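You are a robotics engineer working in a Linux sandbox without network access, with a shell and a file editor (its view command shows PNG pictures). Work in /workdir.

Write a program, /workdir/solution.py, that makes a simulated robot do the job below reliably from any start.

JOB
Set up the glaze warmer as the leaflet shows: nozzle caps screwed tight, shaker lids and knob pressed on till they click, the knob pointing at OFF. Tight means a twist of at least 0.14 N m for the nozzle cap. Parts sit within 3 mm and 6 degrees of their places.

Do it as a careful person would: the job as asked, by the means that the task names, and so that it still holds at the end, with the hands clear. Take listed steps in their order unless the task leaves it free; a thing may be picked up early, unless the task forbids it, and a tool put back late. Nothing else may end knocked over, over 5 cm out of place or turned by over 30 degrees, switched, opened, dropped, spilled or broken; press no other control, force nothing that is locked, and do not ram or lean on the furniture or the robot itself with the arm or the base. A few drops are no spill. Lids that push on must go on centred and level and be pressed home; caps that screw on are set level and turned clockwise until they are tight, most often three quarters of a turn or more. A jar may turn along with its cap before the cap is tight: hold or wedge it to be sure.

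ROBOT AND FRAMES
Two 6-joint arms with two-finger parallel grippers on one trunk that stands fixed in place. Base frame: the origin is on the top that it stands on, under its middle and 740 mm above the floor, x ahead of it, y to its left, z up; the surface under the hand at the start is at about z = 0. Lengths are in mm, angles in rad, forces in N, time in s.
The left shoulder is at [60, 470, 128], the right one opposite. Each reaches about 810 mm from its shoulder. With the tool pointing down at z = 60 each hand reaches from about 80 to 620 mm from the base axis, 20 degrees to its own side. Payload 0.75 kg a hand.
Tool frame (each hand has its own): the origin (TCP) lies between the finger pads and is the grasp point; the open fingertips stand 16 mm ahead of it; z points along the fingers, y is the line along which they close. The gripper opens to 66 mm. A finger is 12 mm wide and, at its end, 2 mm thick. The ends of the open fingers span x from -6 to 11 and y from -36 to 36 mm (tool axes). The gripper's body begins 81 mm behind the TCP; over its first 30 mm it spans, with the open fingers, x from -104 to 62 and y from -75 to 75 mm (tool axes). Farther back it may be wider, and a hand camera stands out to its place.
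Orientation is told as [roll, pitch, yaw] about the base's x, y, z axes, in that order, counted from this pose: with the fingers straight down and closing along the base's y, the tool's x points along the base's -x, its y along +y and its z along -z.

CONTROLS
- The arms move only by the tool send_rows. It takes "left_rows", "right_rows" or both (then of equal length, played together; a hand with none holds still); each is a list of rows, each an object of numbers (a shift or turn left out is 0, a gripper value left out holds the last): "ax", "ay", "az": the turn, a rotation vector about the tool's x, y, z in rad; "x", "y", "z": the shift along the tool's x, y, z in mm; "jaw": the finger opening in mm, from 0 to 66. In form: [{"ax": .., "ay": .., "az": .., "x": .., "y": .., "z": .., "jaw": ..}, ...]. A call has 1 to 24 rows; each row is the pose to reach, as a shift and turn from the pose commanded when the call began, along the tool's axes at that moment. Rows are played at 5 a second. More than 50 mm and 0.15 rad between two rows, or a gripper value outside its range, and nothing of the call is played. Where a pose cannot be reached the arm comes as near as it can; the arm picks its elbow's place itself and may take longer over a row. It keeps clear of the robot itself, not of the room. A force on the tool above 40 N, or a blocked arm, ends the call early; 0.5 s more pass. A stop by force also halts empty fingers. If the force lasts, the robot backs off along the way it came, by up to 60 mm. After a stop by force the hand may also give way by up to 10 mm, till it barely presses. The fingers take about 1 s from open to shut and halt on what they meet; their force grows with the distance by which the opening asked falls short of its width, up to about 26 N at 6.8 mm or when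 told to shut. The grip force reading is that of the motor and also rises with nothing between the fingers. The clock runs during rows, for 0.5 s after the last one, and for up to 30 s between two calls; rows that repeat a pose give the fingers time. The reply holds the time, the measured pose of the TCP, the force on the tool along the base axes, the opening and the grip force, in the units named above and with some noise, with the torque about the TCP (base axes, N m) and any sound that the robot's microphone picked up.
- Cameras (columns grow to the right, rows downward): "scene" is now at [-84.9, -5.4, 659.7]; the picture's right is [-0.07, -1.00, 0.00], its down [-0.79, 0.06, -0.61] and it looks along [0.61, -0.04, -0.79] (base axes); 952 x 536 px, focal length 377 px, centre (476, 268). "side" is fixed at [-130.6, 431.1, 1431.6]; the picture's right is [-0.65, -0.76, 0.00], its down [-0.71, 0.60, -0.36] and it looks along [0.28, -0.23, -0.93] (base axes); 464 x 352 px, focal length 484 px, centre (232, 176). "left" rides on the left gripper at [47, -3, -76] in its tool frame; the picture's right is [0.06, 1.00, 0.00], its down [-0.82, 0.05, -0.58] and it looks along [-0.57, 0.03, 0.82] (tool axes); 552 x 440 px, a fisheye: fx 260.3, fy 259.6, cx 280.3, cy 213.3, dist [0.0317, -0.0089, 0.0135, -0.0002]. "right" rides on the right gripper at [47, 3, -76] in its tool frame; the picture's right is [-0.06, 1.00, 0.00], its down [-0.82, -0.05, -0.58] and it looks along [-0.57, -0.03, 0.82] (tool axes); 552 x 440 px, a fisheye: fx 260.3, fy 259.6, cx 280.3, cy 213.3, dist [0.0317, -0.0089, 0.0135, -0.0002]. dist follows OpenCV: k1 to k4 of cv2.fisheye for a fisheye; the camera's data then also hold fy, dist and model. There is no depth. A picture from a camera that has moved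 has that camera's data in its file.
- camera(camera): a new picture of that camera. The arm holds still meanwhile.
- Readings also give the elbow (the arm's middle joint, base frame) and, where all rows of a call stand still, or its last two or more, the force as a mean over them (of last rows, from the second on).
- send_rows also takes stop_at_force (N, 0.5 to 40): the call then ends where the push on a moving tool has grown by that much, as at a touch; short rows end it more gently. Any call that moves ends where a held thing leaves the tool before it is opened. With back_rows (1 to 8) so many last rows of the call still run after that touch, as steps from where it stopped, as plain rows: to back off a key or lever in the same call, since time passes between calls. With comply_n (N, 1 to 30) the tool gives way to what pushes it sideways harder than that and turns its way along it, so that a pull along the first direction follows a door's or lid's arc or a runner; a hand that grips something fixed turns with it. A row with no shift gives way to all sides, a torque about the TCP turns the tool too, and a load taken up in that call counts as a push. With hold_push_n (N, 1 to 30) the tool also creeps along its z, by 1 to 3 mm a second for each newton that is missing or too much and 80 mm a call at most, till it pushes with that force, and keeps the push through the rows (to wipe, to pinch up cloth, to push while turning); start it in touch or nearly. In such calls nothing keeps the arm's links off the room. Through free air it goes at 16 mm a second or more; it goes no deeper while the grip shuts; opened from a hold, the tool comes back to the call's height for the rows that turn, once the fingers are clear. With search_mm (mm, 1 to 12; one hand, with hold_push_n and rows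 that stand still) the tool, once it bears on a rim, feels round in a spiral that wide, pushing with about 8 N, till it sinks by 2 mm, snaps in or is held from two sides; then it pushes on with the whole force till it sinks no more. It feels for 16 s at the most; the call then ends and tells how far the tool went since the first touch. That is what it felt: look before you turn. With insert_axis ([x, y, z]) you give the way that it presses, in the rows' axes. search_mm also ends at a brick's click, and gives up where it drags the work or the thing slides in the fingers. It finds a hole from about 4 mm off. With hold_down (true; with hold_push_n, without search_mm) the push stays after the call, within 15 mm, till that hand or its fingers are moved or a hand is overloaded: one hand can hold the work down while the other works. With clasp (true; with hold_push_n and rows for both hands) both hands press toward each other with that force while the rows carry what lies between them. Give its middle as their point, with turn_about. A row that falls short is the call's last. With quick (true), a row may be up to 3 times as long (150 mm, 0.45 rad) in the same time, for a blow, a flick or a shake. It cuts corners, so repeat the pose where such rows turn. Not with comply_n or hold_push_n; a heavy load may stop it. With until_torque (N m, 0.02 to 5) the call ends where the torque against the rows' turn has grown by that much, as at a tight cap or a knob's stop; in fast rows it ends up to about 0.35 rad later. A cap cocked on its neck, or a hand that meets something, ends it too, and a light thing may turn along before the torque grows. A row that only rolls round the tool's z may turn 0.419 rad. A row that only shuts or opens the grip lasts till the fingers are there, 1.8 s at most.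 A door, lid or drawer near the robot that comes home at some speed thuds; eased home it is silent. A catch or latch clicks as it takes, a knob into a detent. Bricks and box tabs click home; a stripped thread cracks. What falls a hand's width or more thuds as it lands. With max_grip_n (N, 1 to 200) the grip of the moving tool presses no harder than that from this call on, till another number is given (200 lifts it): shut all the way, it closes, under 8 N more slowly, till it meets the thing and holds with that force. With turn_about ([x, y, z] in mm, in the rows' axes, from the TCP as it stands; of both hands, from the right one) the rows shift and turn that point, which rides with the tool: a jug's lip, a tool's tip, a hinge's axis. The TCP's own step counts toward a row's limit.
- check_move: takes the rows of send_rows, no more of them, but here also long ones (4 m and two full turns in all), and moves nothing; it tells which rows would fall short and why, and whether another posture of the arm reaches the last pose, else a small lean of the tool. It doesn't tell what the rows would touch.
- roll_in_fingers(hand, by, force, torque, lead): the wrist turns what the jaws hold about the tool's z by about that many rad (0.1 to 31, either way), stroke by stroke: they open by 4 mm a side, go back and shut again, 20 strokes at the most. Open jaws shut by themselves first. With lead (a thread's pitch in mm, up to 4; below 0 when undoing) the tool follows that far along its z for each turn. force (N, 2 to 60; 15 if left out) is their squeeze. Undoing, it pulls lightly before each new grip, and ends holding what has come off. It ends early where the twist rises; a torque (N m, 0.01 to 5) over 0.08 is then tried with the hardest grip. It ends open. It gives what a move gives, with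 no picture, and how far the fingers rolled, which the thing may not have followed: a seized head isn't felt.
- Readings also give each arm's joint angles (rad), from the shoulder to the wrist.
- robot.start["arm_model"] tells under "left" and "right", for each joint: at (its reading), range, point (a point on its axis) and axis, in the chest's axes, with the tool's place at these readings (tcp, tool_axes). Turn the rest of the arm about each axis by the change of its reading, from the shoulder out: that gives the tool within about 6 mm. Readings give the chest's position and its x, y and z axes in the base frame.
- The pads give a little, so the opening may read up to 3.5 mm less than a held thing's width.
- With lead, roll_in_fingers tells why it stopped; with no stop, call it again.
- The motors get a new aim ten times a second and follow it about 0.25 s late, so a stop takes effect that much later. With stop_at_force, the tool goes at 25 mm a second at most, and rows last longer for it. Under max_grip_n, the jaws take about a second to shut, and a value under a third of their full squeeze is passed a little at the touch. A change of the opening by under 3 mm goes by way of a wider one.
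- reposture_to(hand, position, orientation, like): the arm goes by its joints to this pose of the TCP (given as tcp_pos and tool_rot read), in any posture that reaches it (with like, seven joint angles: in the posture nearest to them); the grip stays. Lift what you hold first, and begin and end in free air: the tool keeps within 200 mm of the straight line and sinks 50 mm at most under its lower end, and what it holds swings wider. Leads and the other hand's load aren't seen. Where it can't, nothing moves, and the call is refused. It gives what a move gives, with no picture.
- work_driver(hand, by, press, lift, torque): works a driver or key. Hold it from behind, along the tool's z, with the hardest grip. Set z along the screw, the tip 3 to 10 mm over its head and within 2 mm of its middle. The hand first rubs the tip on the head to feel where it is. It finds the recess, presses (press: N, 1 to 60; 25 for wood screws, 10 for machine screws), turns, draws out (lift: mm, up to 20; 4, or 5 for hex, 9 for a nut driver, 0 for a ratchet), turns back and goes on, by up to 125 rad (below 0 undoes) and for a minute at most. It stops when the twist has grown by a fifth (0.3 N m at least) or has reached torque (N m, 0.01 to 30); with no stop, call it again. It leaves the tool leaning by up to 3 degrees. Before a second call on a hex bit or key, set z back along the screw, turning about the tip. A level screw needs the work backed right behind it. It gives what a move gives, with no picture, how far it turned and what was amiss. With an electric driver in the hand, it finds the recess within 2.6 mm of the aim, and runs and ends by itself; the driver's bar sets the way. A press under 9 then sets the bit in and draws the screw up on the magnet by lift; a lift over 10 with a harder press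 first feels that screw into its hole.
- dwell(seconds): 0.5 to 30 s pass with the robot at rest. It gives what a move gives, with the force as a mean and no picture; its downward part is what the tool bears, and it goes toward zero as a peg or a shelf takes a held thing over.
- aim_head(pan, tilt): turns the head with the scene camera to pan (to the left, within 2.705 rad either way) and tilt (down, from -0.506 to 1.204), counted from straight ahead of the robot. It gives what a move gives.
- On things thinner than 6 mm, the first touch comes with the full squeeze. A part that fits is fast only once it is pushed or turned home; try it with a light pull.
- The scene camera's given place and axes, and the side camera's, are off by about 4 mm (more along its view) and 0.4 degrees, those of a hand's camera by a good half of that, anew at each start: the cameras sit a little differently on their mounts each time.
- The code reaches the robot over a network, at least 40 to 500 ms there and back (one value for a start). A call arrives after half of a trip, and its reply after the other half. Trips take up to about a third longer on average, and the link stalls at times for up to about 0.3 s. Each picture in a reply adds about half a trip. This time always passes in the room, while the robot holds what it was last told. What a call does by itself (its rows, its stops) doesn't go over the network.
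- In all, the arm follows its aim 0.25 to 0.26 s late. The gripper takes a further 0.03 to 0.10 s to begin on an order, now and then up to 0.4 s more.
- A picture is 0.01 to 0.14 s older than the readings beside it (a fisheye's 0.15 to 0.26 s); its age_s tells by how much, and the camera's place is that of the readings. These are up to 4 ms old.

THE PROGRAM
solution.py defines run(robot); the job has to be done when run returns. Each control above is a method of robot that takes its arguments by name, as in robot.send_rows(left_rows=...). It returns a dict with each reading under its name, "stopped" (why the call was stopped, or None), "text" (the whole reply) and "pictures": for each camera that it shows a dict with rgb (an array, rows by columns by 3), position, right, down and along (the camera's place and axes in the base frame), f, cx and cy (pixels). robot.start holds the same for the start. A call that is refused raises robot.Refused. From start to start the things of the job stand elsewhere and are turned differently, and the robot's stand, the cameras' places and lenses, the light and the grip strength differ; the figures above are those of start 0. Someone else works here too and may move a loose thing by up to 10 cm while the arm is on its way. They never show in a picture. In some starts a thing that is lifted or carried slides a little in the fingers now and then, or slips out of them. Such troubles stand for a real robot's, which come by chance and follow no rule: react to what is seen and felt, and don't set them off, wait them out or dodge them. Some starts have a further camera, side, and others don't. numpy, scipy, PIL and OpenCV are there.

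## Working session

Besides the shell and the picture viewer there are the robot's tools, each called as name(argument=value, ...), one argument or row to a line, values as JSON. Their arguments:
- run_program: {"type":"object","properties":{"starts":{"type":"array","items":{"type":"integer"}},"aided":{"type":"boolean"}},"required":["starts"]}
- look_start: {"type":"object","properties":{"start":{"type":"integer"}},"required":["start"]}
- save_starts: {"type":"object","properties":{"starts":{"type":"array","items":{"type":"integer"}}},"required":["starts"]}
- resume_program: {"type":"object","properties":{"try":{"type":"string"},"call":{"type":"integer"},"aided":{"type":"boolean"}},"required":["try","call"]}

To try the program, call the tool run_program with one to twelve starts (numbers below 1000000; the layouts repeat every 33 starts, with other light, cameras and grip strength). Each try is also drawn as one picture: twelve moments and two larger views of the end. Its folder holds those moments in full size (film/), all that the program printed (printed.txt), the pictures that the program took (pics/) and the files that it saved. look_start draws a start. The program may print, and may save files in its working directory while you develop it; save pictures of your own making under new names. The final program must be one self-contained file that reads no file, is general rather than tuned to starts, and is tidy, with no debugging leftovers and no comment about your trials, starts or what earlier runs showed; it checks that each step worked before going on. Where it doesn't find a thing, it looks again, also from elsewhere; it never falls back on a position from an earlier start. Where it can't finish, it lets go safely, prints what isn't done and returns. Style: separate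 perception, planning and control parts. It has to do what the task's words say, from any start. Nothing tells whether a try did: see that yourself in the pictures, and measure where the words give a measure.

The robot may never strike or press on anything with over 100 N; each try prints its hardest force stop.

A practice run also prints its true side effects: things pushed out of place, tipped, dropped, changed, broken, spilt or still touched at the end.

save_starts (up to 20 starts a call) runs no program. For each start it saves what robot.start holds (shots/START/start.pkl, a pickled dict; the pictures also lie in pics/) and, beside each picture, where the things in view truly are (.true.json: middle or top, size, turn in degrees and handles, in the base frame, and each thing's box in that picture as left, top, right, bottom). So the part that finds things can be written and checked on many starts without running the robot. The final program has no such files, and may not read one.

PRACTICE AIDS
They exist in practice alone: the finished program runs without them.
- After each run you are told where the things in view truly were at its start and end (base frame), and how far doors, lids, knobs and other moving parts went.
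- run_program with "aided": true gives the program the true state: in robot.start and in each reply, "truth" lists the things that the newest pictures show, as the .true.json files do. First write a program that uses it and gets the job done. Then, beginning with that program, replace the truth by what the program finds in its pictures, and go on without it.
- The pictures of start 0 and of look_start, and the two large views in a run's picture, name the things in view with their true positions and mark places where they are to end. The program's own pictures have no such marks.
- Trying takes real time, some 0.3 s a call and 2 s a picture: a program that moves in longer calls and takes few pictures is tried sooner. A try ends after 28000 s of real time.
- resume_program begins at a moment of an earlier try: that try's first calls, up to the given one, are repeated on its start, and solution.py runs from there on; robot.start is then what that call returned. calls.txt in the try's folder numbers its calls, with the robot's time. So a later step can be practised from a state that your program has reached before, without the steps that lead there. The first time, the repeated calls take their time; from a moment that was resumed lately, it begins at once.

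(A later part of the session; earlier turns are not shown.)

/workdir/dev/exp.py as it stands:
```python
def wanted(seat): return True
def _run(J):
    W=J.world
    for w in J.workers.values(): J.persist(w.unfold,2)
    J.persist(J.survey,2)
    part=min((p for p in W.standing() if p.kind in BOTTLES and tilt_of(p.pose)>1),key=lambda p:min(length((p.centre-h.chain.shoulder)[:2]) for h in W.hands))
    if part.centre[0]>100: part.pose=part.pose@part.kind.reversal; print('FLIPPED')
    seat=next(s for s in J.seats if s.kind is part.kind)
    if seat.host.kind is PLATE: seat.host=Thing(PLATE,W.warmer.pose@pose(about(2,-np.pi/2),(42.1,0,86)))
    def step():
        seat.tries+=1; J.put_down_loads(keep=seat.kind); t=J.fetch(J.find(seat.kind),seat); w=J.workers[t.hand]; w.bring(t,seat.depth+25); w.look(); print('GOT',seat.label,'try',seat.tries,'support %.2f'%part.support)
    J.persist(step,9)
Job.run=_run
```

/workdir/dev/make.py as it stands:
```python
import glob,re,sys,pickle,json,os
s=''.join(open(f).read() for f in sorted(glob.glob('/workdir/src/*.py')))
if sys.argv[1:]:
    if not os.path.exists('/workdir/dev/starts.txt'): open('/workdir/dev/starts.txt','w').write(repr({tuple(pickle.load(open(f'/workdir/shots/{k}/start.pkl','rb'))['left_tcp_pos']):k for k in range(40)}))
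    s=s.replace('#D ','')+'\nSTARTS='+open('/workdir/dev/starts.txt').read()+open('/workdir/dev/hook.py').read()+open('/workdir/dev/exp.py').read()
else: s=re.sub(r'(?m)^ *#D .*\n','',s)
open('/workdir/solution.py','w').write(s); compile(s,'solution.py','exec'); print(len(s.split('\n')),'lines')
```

```bash
cd /workdir && for k in 60 258 291 324 34 36 39 40; do echo "== $k"; grep -h "reversed" runs/029_start$k/notes.txt | awk '{printf "%s/%s ", $(NF-2)-0.08, $NF}'; echo; done; grep -v " mv \| route \| steer \|found " runs/029_start40/notes.txt | sed -n 9,70p | cut -c1-190; grep "found straw" runs/029_start40/notes.txt
```

```text
== 60
0.95/0.72 0.89/0.66 0.92/0.70 0.83/0.73 0.82/0.73 0.91/0.71 0.91/0.63 0.92/0.76 
== 258
0.92/0.59 0.91/0.60 0.92/0.63 0.88/0.61 0.93/0.75 
== 291
0.94/0.61 0.91/0.61 0.92/0.70 0.89/0.74 0.93/0.69 0.93/0.68 0.94/0.77 
== 324
0.91/0.68 0.88/0.74 0.88/0.74 0.94/0.71 0.93/0.65 0.95/0.60 0.91/0.64 0.94/0.75 
== 34
0.87/0.50 0.87/0.72 0.87/0.76 
== 36
0.58/0.70 0.81/0.41 0.73/0.53 
== 39
0.7/0.92 0.96/0.72 0.93/0.77 0.92/0.70 0.9/0.68 0.9/0.78 
== 40
0.97/0.96 0.94/0.91 0.92/0.79 0.94/0.73 0.9/0.70 0.86/0.64 0.91/0.66 0.91/0.63 0.93/0.77 
24 44 PRINT FLIPPED
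24 44 PLAN strawberry bottle left [ 68.3 121.7  21.0] cost 26.6 lean 0 0 [157.8 301.6  32.8]
26 78    look l [ 0.2  0.1 -0.5  1.8  2.3  1.9] sd [0.0 0.0 0.0 0.1 0.1 0.1] warm0.85 stra0.97 pand0.86 well0.85 thernan shaknan nozznan shaknan 
26 78    reversed strawberry bottle needed 1.05 got 0.96
26 78    pic 10 strawberry bottle true [-97.0 194.0  33.0] tilt 90 yaw 40.0 est-true [-21.2  26.1  -0.6] tilt 90.0
28 80    look l [ 0.1 -0.3  0.3 -1.1  0.0 -0.2] sd [0.0 0.1 0.1 0.2 0.1 0.1] warm0.72 stra0.94 pand0.91 shaknan thernan nozznan shaknan shaknan 
28 80    reversed strawberry bottle needed 1.02 got 0.91
28 80    pic 11 strawberry bottle true [-97.0 194.0  33.0] tilt 90 yaw 40.0 est-true [-21.9  25.6  -0.8] tilt 90.0
30 85  gap 41.3 42.0 0.0
32 98 TEXT send_rows heard: thud
32 98 PRINT Setback: stopped in row 10 (left hand): the held thing left the tool; the commanded pose is now the measured one.
39 112    look l [-0.2 -0.1 -0.1  1.0  0.5 -2.7] sd [0.0 0.1 0.0 0.2 0.2 0.2] warm0.87 red 0.86 shak0.90 yell0.84 shaknan blue0.87 shaknan nozz0.86 
43 122    look r [-0.4  0.3  0.2  1.7  1.7  1.0] sd [0.0 0.1 0.0 0.2 0.2 0.2] warm0.86 pand0.96 thernan well0.85 wate0.84 choc0.84 
44 127  cant strawberry bottle -0.42
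44 127 PLAN strawberry bottle right [ 270.0 -441.0   21.0] cost 14.3 lean 0 0 [108.8  13.9  20.8]
46 137    look r [-0.0 -0.1 -0.1 -0.1  0.7  0.6] sd [0.1 0.0 0.0 0.1 0.2 0.2] warm0.89 stra0.92 yell0.95 nozz0.86 thernan heat0.77 
46 137    reversed strawberry bottle needed 1.00 got 0.79
46 137    pic 15 strawberry bottle true [-166.0  -68.0   21.0] tilt 90 yaw -48.0 est-true [-0.6  0.2 -0.6] tilt 90.1
48 139    look r [-0.2 -0.0  0.2 -0.3 -0.4 -0.6] sd [0.1 0.0 0.1 0.1 0.3 0.1] warm0.83 stra0.94 nozz0.73 thernan heatnan 
48 139    reversed strawberry bottle needed 1.02 got 0.73
48 139    pic 16 strawberry bottle true [-166.0  -68.0   21.0] tilt 90 yaw -48.0 est-true [-0.5 -0.1 -0.6] tilt 89.9
49 142  gap 41.4 42.0 0.0
50 151 PRINT Setback: stopped in row 9 (right hand): the held thing left the tool; the commanded pose is now the measured one.
57 164    look l [0.0 0.1 0.0 0.6 0.4 0.2] sd [0.0 0.1 0.0 0.2 0.2 0.2] warm0.88 red 0.84 yell0.86 thernan shaknan blue0.90 shaknan nozz0.92 
60 173    look r [-0.1  0.1  0.1  0.4  0.4  1.1] sd [0.0 0.1 0.0 0.2 0.2 0.3] warm0.87 red 0.93 shaknan ther0.85 pand0.94 well0.84 wate0.81 choc0.83 
61 178  cant strawberry bottle -0.42
61 178 PLAN strawberry bottle left [ 110.0 -179.0   21.0] cost 15.4 lean 15 15 [108.6  12.2  21.1]
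63 188    look l [-0.5 -1.2 -0.2  1.8  2.4  2.5] sd [0.1 0.0 0.1 0.1 0.3 0.2] warm0.83 stra0.90 pand0.97 yell0.96 nozznan thernan heatnan 
63 188    reversed strawberry bottle needed 0.98 got 0.70
63 188    pic 20 strawberry bottle true [-166.0  -70.0   21.0] tilt 90 yaw 3.0 est-true [-0.2  0.8 -0.2] tilt 90.0
65 191    look l [ 0.1 -0.5 -0.1 -1.0 -0.2 -1.7] sd [0.0 0.0 0.1 0.1 0.3 0.1] warm0.77 stra0.86 nozznan thernan heatnan 
65 191    reversed strawberry bottle needed 0.94 got 0.64
65 191    pic 21 strawberry bottle true [-166.0  -70.0   21.0] tilt 90 yaw 3.0 est-true [-0.9  0.5 -0.4] tilt 90.1
66 193  gap 41.3 42.0 0.0
69 208    load 0.81 [ 0.3 -0.3 -0.9  0.0  0.8 -2.5] 0.81 [ 0.4 -0.2 -0.9  0.0  0.8 -2.5]
69 208    look l [ 0.6  0.9  0.1  0.4 -2.4  1.2] sd [0.1 0.3 0.1 0.5 1.1 0.5] warm0.87 red 0.95 shaknan blue0.90 
69 208    pic 22 strawberry bottle true [-165.0 -200.0   39.0] tilt 90 yaw 128.0 est-true [ 0.0 -2.0  1.7] tilt 89.2
75 216    look l [-0.4 -0.3 -0.2 -0.1  2.5 -0.8] sd [0.1 0.1 0.1 0.2 0.2 0.2] warm0.91 stra0.91 red 0.93 yell0.91 shak0.67 shaknan blue0.90 nozznan 
75 216    reversed strawberry bottle needed 0.99 got 0.66
75 216    pic 23 strawberry bottle true [-165.0 -200.0   21.0] tilt 90 yaw -90.0 est-true [-0.6  0.8 -0.0] tilt 90.0
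75 216 PLAN strawberry bottle right final cost 10.5 lean 45 45 [ 109.2 -117.4   21.0]
78 228    look r [-0.1 -0.2  0.2 -0.7  1.7  1.6] sd [0.1 0.1 0.1 0.3 0.4 0.3] warm0.93 stra0.91 red 0.94 yell0.95 shak0.93 shak0.87 nozz0.79 
78 228    reversed strawberry bottle needed 0.99 got 0.63
78 228    pic 24 strawberry bottle true [-165.0 -200.0   21.0] tilt 90 yaw -90.0 est-true [-0.8  0.7  0.1] tilt 90.0
80 231    look r [-0.2  0.0  0.2  0.0 -0.1 -0.0] sd [0.1 0.1 0.1 0.4 0.6 0.2] warmnan stra0.93 red 0.93 yell0.93 shaknan shak0.85 
80 231    reversed strawberry bottle needed 1.01 got 0.77
80 231    pic 25 strawberry bottle true [-165.0 -200.0   21.0] tilt 90 yaw -90.0 est-true [-0.7  0.9  0.2] tilt 89.9
81 234  gap 41.3 42.0 0.0
84 246    load 0.47 [-0.7  1.7 -0.0  0.7  0.4 -0.7] 0.86 [-0.1 -2.1 -0.1  1.3 -0.1  5.7]
84 246    look r [ 0.2  0.0  0.2 -0.8 -0.5 -1.4] sd [0.1 0.0 0.1 0.1 0.3 0.2] warm0.91 pand0.94 wate0.87 
84 246    pic 26 strawberry bottle true [ 43.0  11.0 162.0] tilt 1 yaw 90.0 est-true [-0.1  1.4  0.7] tilt 1.4
84 246 PRINT GOT strawberry bottle try 3 support 0.86
84 246 PRINT real 530 waiting 355 calls 84 pics 26 clock 246.2
24 44 found strawberry bottle True [179.8 275.0  32.8] 90 0.87
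```

```bash
cd /workdir && grep -v " mv \| route \| steer \|found " runs/029_start258/notes.txt | sed -n 9,70p | cut -c1-190
```

```text
24 44  cant strawberry bottle 0.42
24 44  cant strawberry bottle -0.42
24 44 PLAN strawberry bottle left [468.3 561.7  21.0] cost 48.8 lean 38 30 [ 65.9 329.6  21.2]
26 79    look l [-0.2  1.2 -0.7 -2.9 -0.6  1.5] sd [0.1 0.1 0.2 0.4 1.2 0.3] warmnan stra0.92 pand0.87 well0.91 wate0.76 
26 79    reversed strawberry bottle needed 1.00 got 0.59
26 79    pic 10 strawberry bottle true [-202.0  299.0   21.0] tilt 90 yaw -169.0 est-true [-0.8  1.3  0.1] tilt 89.9
27 81 TEXT send_rows left hand out of reach, approached as far as the arm can: row 5 (row 5: the arm would meet the robot's body; short by 10.0 mm and 0.0 rad)
28 81    look l [-0.1  0.0 -0.0  0.7  0.3 -0.5] sd [0.1 0.1 0.2 0.5 1.1 0.2] warmnan stra0.91 pand0.98 well0.89 wate0.63 
28 81    reversed strawberry bottle needed 0.99 got 0.60
28 81    pic 11 strawberry bottle true [-202.0  299.0   21.0] tilt 90 yaw -169.0 est-true [0.3 1.2 0.0] tilt 89.9
28 81 PRINT short [-3.5 -0.9  9.3]
28 81 PRINT Setback: a pose was out of reach.
28 81  cant strawberry bottle 0.42
28 81 PLAN strawberry bottle left [211.0 520.0  21.0] cost 75.2 lean 28 15 [ 67.3 330.8  21.0]
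32 94    look l [-0.3  0.6 -0.4 -1.0  1.1  0.2] sd [0.2 0.2 0.1 0.5 0.9 0.4] warm0.97 stra0.12 pand0.98 
32 94    look l [-0.3  0.7 -0.4 -0.7  1.0 -0.0] sd [0.2 0.2 0.1 0.6 1.0 0.5] warm0.97 pand0.98 
32 94    reversed strawberry bottle needed 1.00 got 0.63
32 94    pic 12 strawberry bottle true [-260.0  267.0   21.0] tilt 90 yaw -178.0 est-true [-2.4  1.2  0.0] tilt 90.1
32 94 PRINT Setback: the strawberry bottle isn't where it was.
32 94 PLAN strawberry bottle left final cost 9.8 lean 45 45 [  6.9 298.2  21.0]
34 100    look l [-0.6 -0.1 -0.3 -6.3  2.9  1.2] sd [0.2 0.2 0.3 1.0 2.1 0.5] warm0.87 stra0.88 
34 100    reversed strawberry bottle needed 0.96 got 0.61
34 100    pic 13 strawberry bottle true [-260.0  267.0   21.0] tilt 90 yaw -178.0 est-true [-2.4  3.0  0.1] tilt 90.0
36 102    look l [-0.1 -0.3 -0.6 -2.2  0.9 -1.2] sd [0.2 0.1 0.3 0.9 1.7 0.2] warmnan stra0.93 
36 102    reversed strawberry bottle needed 1.01 got 0.75
36 102    pic 14 strawberry bottle true [-260.0  267.0   21.0] tilt 90 yaw -178.0 est-true [-3.9  3.6  0.1] tilt 90.0
37 105  gap 41.5 42.0 0.0
41 124    load 0.84 [ 0.5  0.2 -0.1 -0.0 -0.4 -0.5] 0.85 [ 0.6  0.0 -0.1 -0.1 -0.4 -0.6]
41 124    look l [ 0.0 -0.0  0.2 -1.6 -1.5  1.8] sd [0.0 0.1 0.1 0.2 0.3 0.2] warm0.83 nozz0.93 heat0.75 wate0.81 
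41 124    pic 15 strawberry bottle true [ 42.0  17.0 173.0] tilt 0 yaw -180.0 est-true [ 0.1 -0.3  1.6] tilt 0.8
41 124 PRINT GOT strawberry bottle try 3 support 0.84
41 124 PRINT real 340 waiting 182 calls 41 pics 15 clock 123.5
```

```bash
cd /workdir && echo 'def wanted(seat): return True' > dev/exp.py && python3 dev/make.py && python3 dev/lint.py; md5sum solution.py; cp solution.py /tmp/final_030.py; rm -rf /tmp/src_030; cp -r src /tmp/src_030; diff /tmp/final_018.py solution.py
```

```text
2905 lines
2905 lines; >120: 0 >130: 0
trailing ws 0 triple blanks 0
ef9892c1766a0a7552140265af348130  solution.py
401a402
>     reversal: np.ndarray = None     # a half turn after which it looks much the same
444c445,446
<     grips=grips((15, 0, 14), 5, (90, 270), (0, 12, 24)) + grips((-45, 0, 14), 5, (90, 270), (0, 12, 24), 2))
---
>     grips=grips((15, 0, 14), 5, (90, 270), (0, 12, 24)) + grips((-45, 0, 14), 5, (90, 270), (0, 12, 24), 2),
>     reversal=pose(turn(np.pi * Z)))
456c458,459
<                 grips=[replace(grip, face=18) for grip in choices], flat_topped=True)
---
>                 grips=[replace(grip, face=18) for grip in choices], flat_topped=True,
>                 reversal=pose(turn(np.pi * X), 83.5 * Z))
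504c507
<     squat=True)
---
>     squat=True, reversal=pose(turn(np.pi * Z)))
637a641,649
> def rough_cast(offsets):
>     """The colour cast under which the table top and the board both show best, from the pixels' offsets to each."""
>     steps = np.linspace(-0.2, 0.2, 21)
>     casts = lattice([0], steps, steps)
>     counts = [cv2.GaussianBlur(np.histogram2d(*offset[:, 1:].T, np.r_[steps - 0.01, 0.21])[0], (0, 0), 1).ravel()
>               for offset in offsets]
>     return casts[(np.log(np.add(counts, 1)).sum(0) - 0.5 * (length(casts) / 0.1) ** 2).argmax()]
> 
> 
643,645c655,657
<     offsets = np.vstack([tones[::4, ::4].reshape(-1, 3) - known for known in GROUND_TONES])
<     offsets = offsets[abs(offsets[:, 0]) < 0.7]
<     cast_ = np.zeros(3)
---
>     pixels = tones[::4, ::4].reshape(-1, 3)
>     offsets = [pixels[abs(pixels[:, 0] - known[0]) < 0.7] - known for known in GROUND_TONES]
>     cast_, offsets = rough_cast(offsets), np.vstack(offsets)
982c994,995
<     the tool's frame as last seen, `seized` the one in which it was gripped or to which it has slid."""
---
>     the tool's frame as last seen, `seized` the one in which it was gripped or to which it has slid.
>     `barred` are the tool poses that the arm has stopped short of."""
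989c1002
<         self.load, self.hold, self.seized = None, np.eye(4), np.eye(4)
---
>         self.load, self.hold, self.seized, self.barred = None, np.eye(4), np.eye(4), []
1613c1626
<             if part in focus and part.kind.folds == 1 and not part.seated:
---
>             if part in focus and part.kind.reversal is not None and not part.seated:
1620,1623c1633,1638
<         """Turns a nearly symmetric part end for end if it fits the picture better that way."""
<         scenery, straight_on = self.world.scenery(), (part.pose, part.doubt)
<         support = self._support(picture, part, scenery)
<         part.pose, part.doubt = part.pose @ pose(about(2, np.pi)), part.doubt + spread([0, 0, 3 * DEG], [1.5, 1.5, 0])
---
>         """Turns a nearly symmetric part end for end if it can lie that way and then fits the picture better."""
>         scenery, straight_on, turned = self.world.scenery(), (part.pose, part.doubt), part.pose @ part.kind.reversal
>         if abs(carry(turned, part.kind.centre)[2] - part.centre[2]) > 8:
>             return
>         needed = self._support(picture, part, scenery) + (0.08 if part.kind in BOTTLES else 0.02)
>         part.pose, part.doubt = turned, part.doubt + spread([0, 0, 3 * DEG], [1.5, 1.5, 0])
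1625c1640
<         if not self._support(picture, part, scenery) > support + 0.02:
---
>         if not self._support(picture, part, scenery) > needed:
2014a2030,2031
>         for barred in hand.barred:
>             total += 20 * (length(tools[:, :3, 3] - barred[:3, 3]) < 10) * (tools[:, :3, 2] @ barred[:3, 2] > 0.995)
2239a2257,2260
> class OutOfReach(Setback):
>     """The arm has stopped short of a pose, as near to it as it can get."""
> 
> 
2382c2403
<             raise Setback(trouble)
---
>             raise Setback(trouble) if reply["stopped"] else OutOfReach(trouble)
2479a2501
>         """Grips a part, even if the arm stops just short of the planned pose, as it may next to its own foot."""
2483,2484c2505,2512
<         self.slide(self.locate(part) @ grip.pose @ pose(position=-0.5 * Z), speed=20)
<         self.steer(self.locate(part) @ grip.pose, PINCH, 1.4, tries=3)
---
>         try:
>             self.slide(self.locate(part) @ grip.pose @ pose(position=-0.5 * Z), speed=20)
>             self.steer(self.locate(part) @ grip.pose, PINCH, 1.4, tries=3)
>         except OutOfReach:
>             tool = self.locate(part) @ grip.pose
>             if length(carry(tool, PINCH) - carry(self.hand.tool, PINCH)) > 4.5:
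>                 self.hand.barred.append(tool)
>                 raise
```

run_program(
  starts=[2049,2001,2046,2088,2084,2020,2075,2004,2073,2043,2006,2038],
)

```text
start 2049: the program ran to its end; ended at 1573 s after 766 calls; force stops 0; side effects: none; picture: runs/030_start2049/film.png
truly, at the start (base frame, mm): water insert middle [537.0, 434.0, 54.0], turned 29.0 degrees; well plate middle [370.0, 365.0, 31.0], turned -90.0 degrees; chocolate glaze bottle middle [152.0, 343.0, 21.0], turned 117.0 degrees; strawberry glaze bottle middle [248.0, 595.0, 21.0], turned -178.0 degrees; pandan glaze bottle middle [291.0, 401.0, 71.0], turned -15.0 degrees; red sugar shaker middle [182.0, -130.0, 30.0], turned 47.0 degrees; yellow sugar shaker middle [282.0, -178.0, 42.0], turned 45.0 degrees; blue sugar shaker middle [193.0, -221.0, 30.0], turned -61.0 degrees; dial thermometer middle [168.0, -328.0, 10.0], turned -25.0 degrees; nozzle cap middle [430.0, -92.0, 33.0], turned -73.0 degrees; nozzle cap middle [415.0, -190.0, 33.0], turned -18.0 degrees; nozzle cap middle [425.0, -281.0, 33.0], turned -90.0 degrees; shaker lid middle [347.0, -125.0, 20.0], turned -90.0 degrees; shaker lid middle [347.0, -203.0, 20.0], turned -90.0 degrees; shaker lid middle [347.0, -281.0, 20.0], turned -90.0 degrees; heat knob middle [477.0, -159.0, 23.0], turned -25.0 degrees
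truly, at the end (base frame, mm): water insert middle [367.0, 81.0, 77.0], turned 90.0 degrees; well plate middle [367.0, 82.0, 97.0], turned -91.0 degrees; chocolate glaze bottle middle [367.0, 156.0, 97.0], turned 90.0 degrees; strawberry glaze bottle middle [367.0, 96.0, 97.0], turned -91.0 degrees; pandan glaze bottle middle [366.0, 37.0, 97.0], turned -93.0 degrees; red sugar shaker middle [272.0, 178.0, 74.0], turned 72.0 degrees; yellow sugar shaker middle [272.0, 118.0, 74.0], turned 25.0 degrees; blue sugar shaker middle [271.0, 58.0, 74.0], turned -67.0 degrees; dial thermometer middle [366.0, -7.0, 87.0], turned 106.0 degrees; nozzle cap middle [367.0, 156.0, 165.0], turned -37.0 degrees; nozzle cap middle [367.0, 96.0, 165.0], turned 60.0 degrees; nozzle cap middle [366.0, 37.0, 165.0], turned -99.0 degrees; shaker lid middle [272.0, 178.0, 104.0], turned -15.0 degrees; shaker lid middle [272.0, 118.0, 104.0], turned -18.0 degrees; shaker lid middle [271.0, 58.0, 104.0], turned -67.0 degrees; heat knob middle [279.0, -12.0, 57.0], turned -90.0 degrees
Setback: stopped in row 11 (left hand): the held thing left the tool; the commanded pose is now the measured one.
Setback: stopped in row 12 (left hand): the held thing left the tool; the commanded pose is now the measured one.
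The cap of the chocolate bottle binds at 0.30 N m.
The cap of the strawberry bottle binds at 0.50 N m.
The cap of the pandan bottle binds at 0.30 N m.
The glaze warmer is set up.

start 2001: the program ran to its end; ended at 1357 s after 781 calls; force stops 0; side effects: none; picture: runs/030_start2001/film.png
truly, at the start (base frame, mm): water insert middle [469.0, 420.0, 55.0], turned 128.0 degrees; well plate middle [320.0, 365.0, 31.0], turned -90.0 degrees; chocolate glaze bottle middle [121.0, 195.0, 59.0], turned -61.0 degrees; strawberry glaze bottle middle [141.0, 111.0, 59.0], turned -96.0 degrees; pandan glaze bottle middle [132.0, 277.0, 59.0], turned 156.0 degrees; red sugar shaker middle [217.0, -188.0, 42.0], turned 9.0 degrees; yellow sugar shaker middle [143.0, -231.0, 30.0], turned 35.0 degrees; blue sugar shaker middle [242.0, -332.0, 42.0], turned 84.0 degrees; dial thermometer middle [395.0, -375.0, 10.0], turned 143.0 degrees; nozzle cap middle [375.0, -125.0, 33.0], turned -90.0 degrees; nozzle cap middle [349.0, -209.0, 33.0], turned 179.0 degrees; nozzle cap middle [375.0, -281.0, 33.0], turned -90.0 degrees; shaker lid middle [296.0, -109.0, 20.0], turned -97.0 degrees; shaker lid middle [297.0, -203.0, 20.0], turned -90.0 degrees; shaker lid middle [307.0, -316.0, 20.0], turned 49.0 degrees; heat knob middle [397.0, -36.0, 23.0], turned 180.0 degrees
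truly, at the end (base frame, mm): water insert middle [318.0, 80.0, 77.0], turned 89.0 degrees; well plate middle [318.0, 80.0, 97.0], turned -91.0 degrees; chocolate glaze bottle middle [318.0, 155.0, 97.0], turned -91.0 degrees; strawberry glaze bottle middle [318.0, 95.0, 97.0], turned -92.0 degrees; pandan glaze bottle middle [317.0, 35.0, 97.0], turned 177.0 degrees; red sugar shaker middle [223.0, 178.0, 74.0], turned 60.0 degrees; yellow sugar shaker middle [223.0, 119.0, 74.0], turned 38.0 degrees; blue sugar shaker middle [222.0, 59.0, 74.0], turned -13.0 degrees; dial thermometer middle [316.0, -8.0, 87.0], turned -28.0 degrees; nozzle cap middle [318.0, 155.0, 165.0], turned -10.0 degrees; nozzle cap middle [318.0, 95.0, 165.0], turned -79.0 degrees; nozzle cap middle [317.0, 35.0, 165.0], turned -57.0 degrees; shaker lid middle [223.0, 178.0, 104.0], turned -36.0 degrees; shaker lid middle [223.0, 119.0, 104.0], turned -63.0 degrees; shaker lid middle [222.0, 59.0, 104.0], turned -77.0 degrees; heat knob middle [230.0, -11.0, 57.0], turned -90.0 degrees
Setback: the well plate has slid in the fingers.
Setback: the well plate has slid in the fingers.
The cap of the chocolate bottle binds at 0.28 N m.
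The cap of the strawberry bottle binds at 0.30 N m.
The cap of the pandan bottle binds at 0.31 N m.
Setback: the shaker lid doesn't go in.
Setback: a pose was out of reach.
The glaze warmer is set up.

start 2046: the program ran to its end; ended at 1298 s after 715 calls; force stops 0; side effects: none; picture: runs/030_start2046/film.png
truly, at the start (base frame, mm): water insert middle [461.0, 375.0, 55.0], turned -77.0 degrees; well plate middle [320.0, 315.0, 31.0], turned -90.0 degrees; chocolate glaze bottle middle [411.0, 160.0, 71.0], turned 77.0 degrees; strawberry glaze bottle middle [141.0, 230.0, 59.0], turned 71.0 degrees; pandan glaze bottle middle [134.0, 84.0, 59.0], turned -109.0 degrees; red sugar shaker middle [121.0, -190.0, 20.0], turned 90.0 degrees; yellow sugar shaker middle [107.0, -263.0, 20.0], turned 89.0 degrees; blue sugar shaker middle [148.0, -353.0, 30.0], turned -110.0 degrees; dial thermometer middle [464.0, -387.0, 15.0], turned 0.0 degrees; nozzle cap middle [375.0, -175.0, 33.0], turned -90.0 degrees; nozzle cap middle [375.0, -253.0, 33.0], turned -90.0 degrees; nozzle cap middle [384.0, -442.0, 12.0], turned 133.0 degrees; shaker lid middle [297.0, -175.0, 20.0], turned -90.0 degrees; shaker lid middle [310.0, -245.0, 20.0], turned 115.0 degrees; shaker lid middle [258.0, -375.0, 20.0], turned 140.0 degrees; heat knob middle [436.0, -228.0, 23.0], turned 78.0 degrees
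truly, at the end (base frame, mm): water insert middle [317.0, 30.0, 77.0], turned -91.0 degrees; well plate middle [317.0, 29.0, 97.0], turned -91.0 degrees; chocolate glaze bottle middle [318.0, 105.0, 97.0], turned -1.0 degrees; strawberry glaze bottle middle [317.0, 45.0, 97.0], turned 88.0 degrees; pandan glaze bottle middle [316.0, -15.0, 97.0], turned -93.0 degrees; red sugar shaker middle [221.0, 128.0, 74.0], turned 56.0 degrees; yellow sugar shaker middle [222.0, 69.0, 74.0], turned -101.0 degrees; blue sugar shaker middle [221.0, 9.0, 74.0], turned 50.0 degrees; dial thermometer middle [315.0, -59.0, 87.0], turned -130.0 degrees; nozzle cap middle [318.0, 105.0, 165.0], turned -152.0 degrees; nozzle cap middle [317.0, 45.0, 165.0], turned -64.0 degrees; nozzle cap middle [316.0, -15.0, 165.0], turned -62.0 degrees; shaker lid middle [221.0, 128.0, 104.0], turned -117.0 degrees; shaker lid middle [222.0, 69.0, 104.0], turned 133.0 degrees; shaker lid middle [221.0, 9.0, 104.0], turned -168.0 degrees; heat knob middle [228.0, -61.0, 57.0], turned -90.0 degrees
The cap of the chocolate bottle binds at 0.32 N m.
The cap of the strawberry bottle binds at 0.34 N m.
Setback: a pose was out of reach.
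Setback: the nozzle cap isn't where it was.
The cap of the pandan bottle binds at 0.28 N m.
Setback: a pose was out of reach.
Setback: a pose was out of reach.
Setback: a pose was out of reach.
The glaze warmer is set up.

start 2088: the program ran to its end; ended at 1409 s after 752 calls; force stops 0; side effects: none; picture: runs/030_start2088/film.png
truly, at the start (base frame, mm): water insert middle [215.0, 270.0, 55.0], turned -47.0 degrees; well plate middle [370.0, 265.0, 31.0], turned -90.0 degrees; chocolate glaze bottle middle [181.0, 107.0, 59.0], turned -144.0 degrees; strawberry glaze bottle middle [269.0, 430.0, 59.0], turned 16.0 degrees; pandan glaze bottle middle [569.0, 243.0, 59.0], turned -154.0 degrees; red sugar shaker middle [164.0, -222.0, 20.0], turned 93.0 degrees; yellow sugar shaker middle [156.0, -332.0, 20.0], turned 86.0 degrees; blue sugar shaker middle [199.0, -431.0, 30.0], turned 155.0 degrees; dial thermometer middle [480.0, -198.0, 22.0], turned 163.0 degrees; nozzle cap middle [425.0, -225.0, 33.0], turned -90.0 degrees; nozzle cap middle [441.0, -360.0, 33.0], turned 5.0 degrees; nozzle cap middle [407.0, -418.0, 33.0], turned -162.0 degrees; shaker lid middle [347.0, -225.0, 20.0], turned -90.0 degrees; shaker lid middle [301.0, -321.0, 20.0], turned 3.0 degrees; shaker lid middle [337.0, -399.0, 20.0], turned 90.0 degrees; heat knob middle [494.0, -250.0, 23.0], turned -90.0 degrees
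truly, at the end (base frame, mm): water insert middle [367.0, -20.0, 77.0], turned 90.0 degrees; well plate middle [367.0, -21.0, 97.0], turned -91.0 degrees; chocolate glaze bottle middle [368.0, 55.0, 97.0], turned -91.0 degrees; strawberry glaze bottle middle [367.0, -5.0, 97.0], turned -91.0 degrees; pandan glaze bottle middle [367.0, -66.0, 97.0], turned 176.0 degrees; red sugar shaker middle [271.0, 78.0, 74.0], turned 35.0 degrees; yellow sugar shaker middle [272.0, 17.0, 74.0], turned -118.0 degrees; blue sugar shaker middle [271.0, -41.0, 74.0], turned -108.0 degrees; dial thermometer middle [367.0, -109.0, 87.0], turned -142.0 degrees; nozzle cap middle [368.0, 55.0, 165.0], turned -112.0 degrees; nozzle cap middle [367.0, -5.0, 165.0], turned 46.0 degrees; nozzle cap middle [367.0, -66.0, 165.0], turned 177.0 degrees; shaker lid middle [271.0, 78.0, 104.0], turned -74.0 degrees; shaker lid middle [272.0, 17.0, 104.0], turned 118.0 degrees; shaker lid middle [271.0, -41.0, 104.0], turned 158.0 degrees; heat knob middle [279.0, -112.0, 57.0], turned -90.0 degrees
The cap of the chocolate bottle binds at 0.43 N m.
The cap of the strawberry bottle binds at 0.31 N m.
The cap of the pandan bottle binds at 0.29 N m.
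The glaze warmer is set up.

start 2084: the program ran to its end; ended at 1607 s after 741 calls; force stops 0; side effects: none; picture: runs/030_start2084/film.png
truly, at the start (base frame, mm): water insert middle [529.0, 427.0, 55.0], turned -100.0 degrees; well plate middle [370.0, 365.0, 31.0], turned -90.0 degrees; chocolate glaze bottle middle [243.0, 534.0, 59.0], turned -78.0 degrees; strawberry glaze bottle middle [235.0, 359.0, 71.0], turned -64.0 degrees; pandan glaze bottle middle [191.0, 86.0, 59.0], turned -169.0 degrees; red sugar shaker middle [155.0, -127.0, 20.0], turned 84.0 degrees; yellow sugar shaker middle [267.0, -203.0, 42.0], turned -90.0 degrees; blue sugar shaker middle [208.0, -395.0, 20.0], turned -13.0 degrees; dial thermometer middle [183.0, -237.0, 10.0], turned -93.0 degrees; nozzle cap middle [443.0, -147.0, 33.0], turned -71.0 degrees; nozzle cap middle [453.0, -225.0, 33.0], turned 158.0 degrees; nozzle cap middle [444.0, -298.0, 33.0], turned 10.0 degrees; shaker lid middle [338.0, -119.0, 20.0], turned -30.0 degrees; shaker lid middle [350.0, -190.0, 20.0], turned 8.0 degrees; shaker lid middle [330.0, -345.0, 18.0], turned 81.0 degrees; heat knob middle [481.0, -81.0, 23.0], turned -60.0 degrees
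truly, at the end (base frame, mm): water insert middle [368.0, 80.0, 77.0], turned 89.0 degrees; well plate middle [368.0, 80.0, 97.0], turned -91.0 degrees; chocolate glaze bottle middle [368.0, 155.0, 97.0], turned 179.0 degrees; strawberry glaze bottle middle [368.0, 95.0, 97.0], turned -91.0 degrees; pandan glaze bottle middle [367.0, 35.0, 97.0], turned 177.0 degrees; red sugar shaker middle [272.0, 178.0, 74.0], turned 23.0 degrees; yellow sugar shaker middle [272.0, 118.0, 74.0], turned -53.0 degrees; blue sugar shaker middle [272.0, 57.0, 74.0], turned -130.0 degrees; dial thermometer middle [367.0, -8.0, 87.0], turned 161.0 degrees; nozzle cap middle [368.0, 155.0, 165.0], turned 12.0 degrees; nozzle cap middle [368.0, 95.0, 165.0], turned -58.0 degrees; nozzle cap middle [367.0, 35.0, 165.0], turned 87.0 degrees; shaker lid middle [272.0, 178.0, 104.0], turned 61.0 degrees; shaker lid middle [272.0, 118.0, 104.0], turned 119.0 degrees; shaker lid middle [272.0, 57.0, 104.0], turned -143.0 degrees; heat knob middle [280.0, -12.0, 57.0], turned -91.0 degrees
The cap of the chocolate bottle binds at 0.38 N m.
The cap of the strawberry bottle binds at 0.31 N m.
The cap of the pandan bottle binds at 0.28 N m.
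Setback: a pose was out of reach.
The glaze warmer is set up.

start 2020: the program ran to its end; ended at 1482 s after 820 calls; force stops 0; side effects: none; picture: runs/030_start2020/film.png
truly, at the start (base frame, mm): water insert middle [425.0, 365.0, 55.0], turned -90.0 degrees; well plate middle [320.0, 365.0, 31.0], turned -90.0 degrees; chocolate glaze bottle middle [274.0, 531.0, 59.0], turned 146.0 degrees; strawberry glaze bottle middle [178.0, 274.0, 33.0], turned 40.0 degrees; pandan glaze bottle middle [117.0, 270.0, 59.0], turned -51.0 degrees; red sugar shaker middle [239.0, -125.0, 42.0], turned -179.0 degrees; yellow sugar shaker middle [193.0, -218.0, 42.0], turned 158.0 degrees; blue sugar shaker middle [102.0, -317.0, 20.0], turned -90.0 degrees; dial thermometer middle [418.0, -63.0, 22.0], turned 179.0 degrees; nozzle cap middle [375.0, -125.0, 33.0], turned -90.0 degrees; nozzle cap middle [390.0, -200.0, 33.0], turned -116.0 degrees; nozzle cap middle [363.0, -378.0, 21.0], turned -98.0 degrees; shaker lid middle [297.0, -125.0, 20.0], turned -90.0 degrees; shaker lid middle [297.0, -203.0, 20.0], turned -90.0 degrees; shaker lid middle [289.0, -365.0, 8.0], turned 179.0 degrees; heat knob middle [444.0, -150.0, 23.0], turned -90.0 degrees
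truly, at the end (base frame, mm): water insert middle [318.0, 79.0, 77.0], turned -91.0 degrees; well plate middle [318.0, 80.0, 97.0], turned -91.0 degrees; chocolate glaze bottle middle [319.0, 154.0, 97.0], turned -1.0 degrees; strawberry glaze bottle middle [318.0, 95.0, 97.0], turned 89.0 degrees; pandan glaze bottle middle [317.0, 35.0, 97.0], turned -93.0 degrees; red sugar shaker middle [222.0, 178.0, 74.0], turned -170.0 degrees; yellow sugar shaker middle [222.0, 117.0, 74.0], turned 169.0 degrees; blue sugar shaker middle [222.0, 58.0, 74.0], turned 118.0 degrees; dial thermometer middle [317.0, -8.0, 87.0], turned 99.0 degrees; nozzle cap middle [319.0, 154.0, 165.0], turned -15.0 degrees; nozzle cap middle [318.0, 95.0, 165.0], turned -43.0 degrees; nozzle cap middle [317.0, 35.0, 165.0], turned -21.0 degrees; shaker lid middle [222.0, 178.0, 104.0], turned 41.0 degrees; shaker lid middle [222.0, 117.0, 104.0], turned -87.0 degrees; shaker lid middle [222.0, 58.0, 104.0], turned 52.0 degrees; heat knob middle [230.0, -12.0, 57.0], turned -90.0 degrees
The cap of the chocolate bottle binds at 0.32 N m.
The cap of the strawberry bottle binds at 0.28 N m.
The cap of the pandan bottle binds at 0.39 N m.
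Setback: a pose was out of reach.
Setback: the shaker lid doesn't go in.
Setback: a pose was out of reach.
Setback: a pose was out of reach.
The glaze warmer is set up.

start 2075: the program ran to its end; ended at 1431 s after 790 calls; force stops 0; side effects: none; picture: runs/030_start2075/film.png
truly, at the start (base frame, mm): water insert middle [511.0, 407.0, 55.0], turned 65.0 degrees; well plate middle [370.0, 315.0, 31.0], turned -90.0 degrees; chocolate glaze bottle middle [280.0, 488.0, 59.0], turned -68.0 degrees; strawberry glaze bottle middle [149.0, 343.0, 21.0], turned 45.0 degrees; pandan glaze bottle middle [188.0, 66.0, 59.0], turned 131.0 degrees; red sugar shaker middle [267.0, -175.0, 42.0], turned -90.0 degrees; yellow sugar shaker middle [247.0, -243.0, 42.0], turned -50.0 degrees; blue sugar shaker middle [280.0, -341.0, 42.0], turned 19.0 degrees; dial thermometer middle [216.0, -410.0, 10.0], turned 72.0 degrees; nozzle cap middle [457.0, -122.0, 33.0], turned -69.0 degrees; nozzle cap middle [440.0, -283.0, 33.0], turned 93.0 degrees; nozzle cap middle [480.0, -377.0, 33.0], turned -33.0 degrees; shaker lid middle [417.0, -221.0, 20.0], turned 95.0 degrees; shaker lid middle [347.0, -253.0, 20.0], turned -90.0 degrees; shaker lid middle [364.0, -387.0, 20.0], turned 144.0 degrees; heat knob middle [575.0, -225.0, 11.0], turned -91.0 degrees
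truly, at the end (base frame, mm): water insert middle [367.0, 29.0, 77.0], turned -91.0 degrees; well plate middle [367.0, 29.0, 97.0], turned -91.0 degrees; chocolate glaze bottle middle [368.0, 104.0, 97.0], turned 179.0 degrees; strawberry glaze bottle middle [367.0, 44.0, 97.0], turned 178.0 degrees; pandan glaze bottle middle [366.0, -16.0, 97.0], turned 177.0 degrees; red sugar shaker middle [272.0, 128.0, 74.0], turned -4.0 degrees; yellow sugar shaker middle [272.0, 68.0, 74.0], turned -41.0 degrees; blue sugar shaker middle [272.0, 8.0, 74.0], turned 111.0 degrees; dial thermometer middle [365.0, -59.0, 87.0], turned -60.0 degrees; nozzle cap middle [368.0, 104.0, 165.0], turned -150.0 degrees; nozzle cap middle [367.0, 44.0, 165.0], turned 174.0 degrees; nozzle cap middle [366.0, -16.0, 165.0], turned -142.0 degrees; shaker lid middle [272.0, 128.0, 104.0], turned 168.0 degrees; shaker lid middle [272.0, 68.0, 104.0], turned -47.0 degrees; shaker lid middle [272.0, 8.0, 104.0], turned -140.0 degrees; heat knob middle [279.0, -62.0, 57.0], turned -91.0 degrees
The cap of the chocolate bottle binds at 0.44 N m.
The cap of the strawberry bottle binds at 0.29 N m.
The cap of the pandan bottle binds at 0.45 N m.
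The glaze warmer is set up.

start 2004: the program ran to its end; ended at 1601 s after 785 calls; force stops 0; side effects: none; picture: runs/030_start2004/film.png
truly, at the start (base frame, mm): water insert middle [475.0, 265.0, 55.0], turned -90.0 degrees; well plate middle [370.0, 265.0, 31.0], turned -90.0 degrees; chocolate glaze bottle middle [110.0, 175.0, 21.0], turned 114.0 degrees; strawberry glaze bottle middle [184.0, 325.0, 59.0], turned 88.0 degrees; pandan glaze bottle middle [321.0, 501.0, 21.0], turned 6.0 degrees; red sugar shaker middle [284.0, -225.0, 42.0], turned 159.0 degrees; yellow sugar shaker middle [237.0, -300.0, 42.0], turned 64.0 degrees; blue sugar shaker middle [269.0, -434.0, 42.0], turned 170.0 degrees; dial thermometer middle [425.0, -437.0, 17.0], turned 56.0 degrees; nozzle cap middle [406.0, -236.0, 33.0], turned 137.0 degrees; nozzle cap middle [470.0, -306.0, 33.0], turned -90.0 degrees; nozzle cap middle [501.0, -400.0, 33.0], turned -33.0 degrees; shaker lid middle [347.0, -225.0, 20.0], turned -90.0 degrees; shaker lid middle [351.0, -337.0, 20.0], turned 104.0 degrees; shaker lid middle [372.0, -448.0, 17.0], turned -128.0 degrees; heat knob middle [586.0, -282.0, 11.0], turned 171.0 degrees
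truly, at the end (base frame, mm): water insert middle [367.0, -21.0, 77.0], turned -91.0 degrees; well plate middle [367.0, -22.0, 97.0], turned -91.0 degrees; chocolate glaze bottle middle [368.0, 54.0, 97.0], turned -91.0 degrees; strawberry glaze bottle middle [367.0, -6.0, 97.0], turned 178.0 degrees; pandan glaze bottle middle [367.0, -67.0, 97.0], turned 176.0 degrees; red sugar shaker middle [273.0, 78.0, 74.0], turned 166.0 degrees; yellow sugar shaker middle [271.0, 18.0, 74.0], turned 131.0 degrees; blue sugar shaker middle [272.0, -42.0, 74.0], turned -87.0 degrees; dial thermometer middle [367.0, -111.0, 87.0], turned -14.0 degrees; nozzle cap middle [368.0, 54.0, 165.0], turned 123.0 degrees; nozzle cap middle [367.0, -6.0, 165.0], turned -32.0 degrees; nozzle cap middle [367.0, -67.0, 165.0], turned 11.0 degrees; shaker lid middle [273.0, 78.0, 104.0], turned -59.0 degrees; shaker lid middle [271.0, 18.0, 104.0], turned -157.0 degrees; shaker lid middle [272.0, -42.0, 104.0], turned 41.0 degrees; heat knob middle [279.0, -112.0, 57.0], turned -91.0 degrees
The cap of the chocolate bottle binds at 0.36 N m.
The cap of the strawberry bottle binds at 0.33 N m.
The cap of the pandan bottle binds at 0.30 N m.
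The glaze warmer is set up.

start 2073: the program ran to its end; ended at 1465 s after 770 calls; force stops 0; side effects: none; picture: runs/030_start2073/film.png
truly, at the start (base frame, mm): water insert middle [425.0, 315.0, 55.0], turned -90.0 degrees; well plate middle [320.0, 315.0, 31.0], turned -90.0 degrees; chocolate glaze bottle middle [196.0, 211.0, 71.0], turned 113.0 degrees; strawberry glaze bottle middle [73.0, 329.0, 21.0], turned -169.0 degrees; pandan glaze bottle middle [185.0, 276.0, 71.0], turned -12.0 degrees; red sugar shaker middle [217.0, -175.0, 42.0], turned -90.0 degrees; yellow sugar shaker middle [203.0, -273.0, 42.0], turned 89.0 degrees; blue sugar shaker middle [228.0, -328.0, 42.0], turned 1.0 degrees; dial thermometer middle [143.0, -232.0, 10.0], turned -32.0 degrees; nozzle cap middle [380.0, -200.0, 33.0], turned 26.0 degrees; nozzle cap middle [375.0, -253.0, 33.0], turned -90.0 degrees; nozzle cap middle [409.0, -439.0, 11.0], turned -176.0 degrees; shaker lid middle [297.0, -175.0, 20.0], turned -90.0 degrees; shaker lid middle [297.0, -253.0, 20.0], turned -90.0 degrees; shaker lid middle [326.0, -412.0, 8.0], turned -88.0 degrees; heat knob middle [453.0, -142.0, 23.0], turned -23.0 degrees
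truly, at the end (base frame, mm): water insert middle [316.0, 30.0, 77.0], turned -91.0 degrees; well plate middle [316.0, 30.0, 97.0], turned -91.0 degrees; chocolate glaze bottle middle [318.0, 105.0, 97.0], turned 88.0 degrees; strawberry glaze bottle middle [317.0, 45.0, 97.0], turned 178.0 degrees; pandan glaze bottle middle [315.0, -15.0, 97.0], turned -4.0 degrees; red sugar shaker middle [221.0, 128.0, 74.0], turned -137.0 degrees; yellow sugar shaker middle [221.0, 68.0, 74.0], turned 69.0 degrees; blue sugar shaker middle [220.0, 8.0, 74.0], turned 70.0 degrees; dial thermometer middle [314.0, -59.0, 87.0], turned 141.0 degrees; nozzle cap middle [318.0, 105.0, 165.0], turned -7.0 degrees; nozzle cap middle [317.0, 45.0, 165.0], turned -77.0 degrees; nozzle cap middle [315.0, -15.0, 165.0], turned 154.0 degrees; shaker lid middle [221.0, 128.0, 104.0], turned -114.0 degrees; shaker lid middle [221.0, 68.0, 104.0], turned -80.0 degrees; shaker lid middle [220.0, 8.0, 104.0], turned -99.0 degrees; heat knob middle [227.0, -61.0, 57.0], turned -92.0 degrees
Setback: a pose was out of reach.
The cap of the chocolate bottle binds at 0.44 N m.
The cap of the strawberry bottle binds at 0.36 N m.
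The cap of the pandan bottle binds at 0.31 N m.
The glaze warmer is set up.

start 2043: the program ran to its end; ended at 1272 s after 722 calls; force stops 0; side effects: none; picture: runs/030_start2043/film.png
truly, at the start (base frame, mm): water insert middle [498.0, 371.0, 53.0], turned -43.0 degrees; well plate middle [320.0, 315.0, 31.0], turned -90.0 degrees; chocolate glaze bottle middle [142.0, 181.0, 59.0], turned -159.0 degrees; strawberry glaze bottle middle [406.0, 79.0, 71.0], turned 71.0 degrees; pandan glaze bottle middle [201.0, 492.0, 59.0], turned 155.0 degrees; red sugar shaker middle [217.0, -175.0, 42.0], turned -90.0 degrees; yellow sugar shaker middle [136.0, -268.0, 30.0], turned 134.0 degrees; blue sugar shaker middle [244.0, -412.0, 30.0], turned 1.0 degrees; dial thermometer middle [518.0, -253.0, 10.0], turned -166.0 degrees; nozzle cap middle [354.0, -165.0, 33.0], turned -11.0 degrees; nozzle cap middle [355.0, -283.0, 33.0], turned 89.0 degrees; nozzle cap middle [385.0, -382.0, 33.0], turned 76.0 degrees; shaker lid middle [281.0, -193.0, 20.0], turned 83.0 degrees; shaker lid middle [297.0, -253.0, 20.0], turned -90.0 degrees; shaker lid middle [297.0, -331.0, 20.0], turned -90.0 degrees; heat knob middle [446.0, -170.0, 23.0], turned -152.0 degrees
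truly, at the end (base frame, mm): water insert middle [318.0, 29.0, 77.0], turned -90.0 degrees; well plate middle [318.0, 28.0, 97.0], turned -91.0 degrees; chocolate glaze bottle middle [318.0, 104.0, 97.0], turned 179.0 degrees; strawberry glaze bottle middle [318.0, 43.0, 97.0], turned -2.0 degrees; pandan glaze bottle middle [317.0, -16.0, 97.0], turned -93.0 degrees; red sugar shaker middle [222.0, 128.0, 74.0], turned -135.0 degrees; yellow sugar shaker middle [222.0, 67.0, 74.0], turned 57.0 degrees; blue sugar shaker middle [221.0, 7.0, 74.0], turned 94.0 degrees; dial thermometer middle [317.0, -61.0, 87.0], turned 63.0 degrees; nozzle cap middle [318.0, 104.0, 165.0], turned -36.0 degrees; nozzle cap middle [318.0, 43.0, 165.0], turned 79.0 degrees; nozzle cap middle [317.0, -16.0, 165.0], turned 113.0 degrees; shaker lid middle [222.0, 128.0, 104.0], turned 57.0 degrees; shaker lid middle [222.0, 67.0, 104.0], turned -88.0 degrees; shaker lid middle [221.0, 7.0, 104.0], turned 38.0 degrees; heat knob middle [230.0, -62.0, 57.0], turned -89.0 degrees
The cap of the chocolate bottle binds at 0.29 N m.
The cap of the strawberry bottle binds at 0.44 N m.
The cap of the pandan bottle binds at 0.48 N m.
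Setback: the shaker lid isn't where it was.
Setback: the shaker lid isn't where it was.
The glaze warmer is set up.

start 2006: the program ran to its end; ended at 1457 s after 796 calls; force stops 0; side effects: none; picture: runs/030_start2006/film.png
truly, at the start (base frame, mm): water insert middle [519.0, 306.0, 52.0], turned -4.0 degrees; well plate middle [320.0, 315.0, 31.0], turned -90.0 degrees; chocolate glaze bottle middle [129.0, 194.0, 59.0], turned 135.0 degrees; strawberry glaze bottle middle [202.0, 476.0, 59.0], turned -65.0 degrees; pandan glaze bottle middle [195.0, 347.0, 71.0], turned 174.0 degrees; red sugar shaker middle [139.0, -178.0, 30.0], turned 131.0 degrees; yellow sugar shaker middle [231.0, -228.0, 42.0], turned -7.0 degrees; blue sugar shaker middle [114.0, -317.0, 20.0], turned -93.0 degrees; dial thermometer middle [212.0, -396.0, 15.0], turned -69.0 degrees; nozzle cap middle [412.0, -152.0, 33.0], turned -95.0 degrees; nozzle cap middle [386.0, -304.0, 33.0], turned -19.0 degrees; nozzle cap middle [324.0, -411.0, 21.0], turned 142.0 degrees; shaker lid middle [297.0, -175.0, 20.0], turned -90.0 degrees; shaker lid middle [297.0, -253.0, 20.0], turned -90.0 degrees; shaker lid middle [287.0, -338.0, 20.0], turned -141.0 degrees; heat knob middle [443.0, -200.0, 23.0], turned -90.0 degrees
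truly, at the end (base frame, mm): water insert middle [317.0, 30.0, 77.0], turned 89.0 degrees; well plate middle [317.0, 29.0, 97.0], turned -91.0 degrees; chocolate glaze bottle middle [318.0, 105.0, 97.0], turned 88.0 degrees; strawberry glaze bottle middle [317.0, 44.0, 97.0], turned -92.0 degrees; pandan glaze bottle middle [316.0, -15.0, 97.0], turned 176.0 degrees; red sugar shaker middle [222.0, 129.0, 74.0], turned 165.0 degrees; yellow sugar shaker middle [221.0, 69.0, 74.0], turned 12.0 degrees; blue sugar shaker middle [221.0, 9.0, 74.0], turned -55.0 degrees; dial thermometer middle [314.0, -60.0, 87.0], turned -179.0 degrees; nozzle cap middle [318.0, 105.0, 165.0], turned -168.0 degrees; nozzle cap middle [317.0, 44.0, 165.0], turned 11.0 degrees; nozzle cap middle [316.0, -15.0, 165.0], turned 117.0 degrees; shaker lid middle [222.0, 129.0, 104.0], turned -145.0 degrees; shaker lid middle [221.0, 69.0, 104.0], turned -73.0 degrees; shaker lid middle [221.0, 9.0, 104.0], turned -118.0 degrees; heat knob middle [228.0, -61.0, 57.0], turned -90.0 degrees
Setback: the nozzle cap isn't where it was.
Setback: the nozzle cap isn't where it was.
The cap of the chocolate bottle binds at 0.29 N m.
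The cap of the strawberry bottle binds at 0.27 N m.
The cap of the pandan bottle binds at 0.43 N m.
The glaze warmer is set up.

start 2038: the program ran to its end; ended at 1531 s after 830 calls; force stops 0; side effects: none; picture: runs/030_start2038/film.png
truly, at the start (base frame, mm): water insert middle [475.0, 265.0, 55.0], turned -90.0 degrees; well plate middle [370.0, 265.0, 31.0], turned -90.0 degrees; chocolate glaze bottle middle [121.0, 267.0, 26.0], turned 91.0 degrees; strawberry glaze bottle middle [281.0, 154.0, 71.0], turned -96.0 degrees; pandan glaze bottle middle [461.0, 44.0, 71.0], turned -127.0 degrees; red sugar shaker middle [192.0, -227.0, 30.0], turned -105.0 degrees; yellow sugar shaker middle [168.0, -325.0, 20.0], turned 93.0 degrees; blue sugar shaker middle [257.0, -487.0, 20.0], turned 1.0 degrees; dial thermometer middle [351.0, -223.0, 22.0], turned -66.0 degrees; nozzle cap middle [427.0, -213.0, 33.0], turned -136.0 degrees; nozzle cap middle [407.0, -283.0, 33.0], turned -57.0 degrees; nozzle cap middle [425.0, -381.0, 33.0], turned -90.0 degrees; shaker lid middle [282.0, -239.0, 20.0], turned 99.0 degrees; shaker lid middle [347.0, -303.0, 20.0], turned -90.0 degrees; shaker lid middle [288.0, -370.0, 20.0], turned 114.0 degrees; heat knob middle [464.0, -142.0, 23.0], turned -46.0 degrees
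truly, at the end (base frame, mm): water insert middle [367.0, -21.0, 77.0], turned -90.0 degrees; well plate middle [367.0, -21.0, 97.0], turned -91.0 degrees; chocolate glaze bottle middle [368.0, 54.0, 97.0], turned -1.0 degrees; strawberry glaze bottle middle [367.0, -6.0, 97.0], turned -91.0 degrees; pandan glaze bottle middle [366.0, -66.0, 97.0], turned -94.0 degrees; red sugar shaker middle [272.0, 77.0, 74.0], turned -117.0 degrees; yellow sugar shaker middle [272.0, 17.0, 74.0], turned -42.0 degrees; blue sugar shaker middle [271.0, -42.0, 74.0], turned -67.0 degrees; dial thermometer middle [367.0, -111.0, 87.0], turned -131.0 degrees; nozzle cap middle [368.0, 54.0, 165.0], turned -174.0 degrees; nozzle cap middle [367.0, -6.0, 165.0], turned -30.0 degrees; nozzle cap middle [366.0, -66.0, 165.0], turned -106.0 degrees; shaker lid middle [272.0, 77.0, 104.0], turned 94.0 degrees; shaker lid middle [272.0, 17.0, 104.0], turned 3.0 degrees; shaker lid middle [271.0, -42.0, 104.0], turned 179.0 degrees; heat knob middle [279.0, -112.0, 57.0], turned -91.0 degrees
Setback: the chocolate bottle isn't where it was.
The cap of the chocolate bottle binds at 0.33 N m.
The cap of the strawberry bottle binds at 0.35 N m.
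The cap of the pandan bottle binds at 0.44 N m.
Setback: the red shaker sticks on its way in.
The glaze warmer is set up.
```

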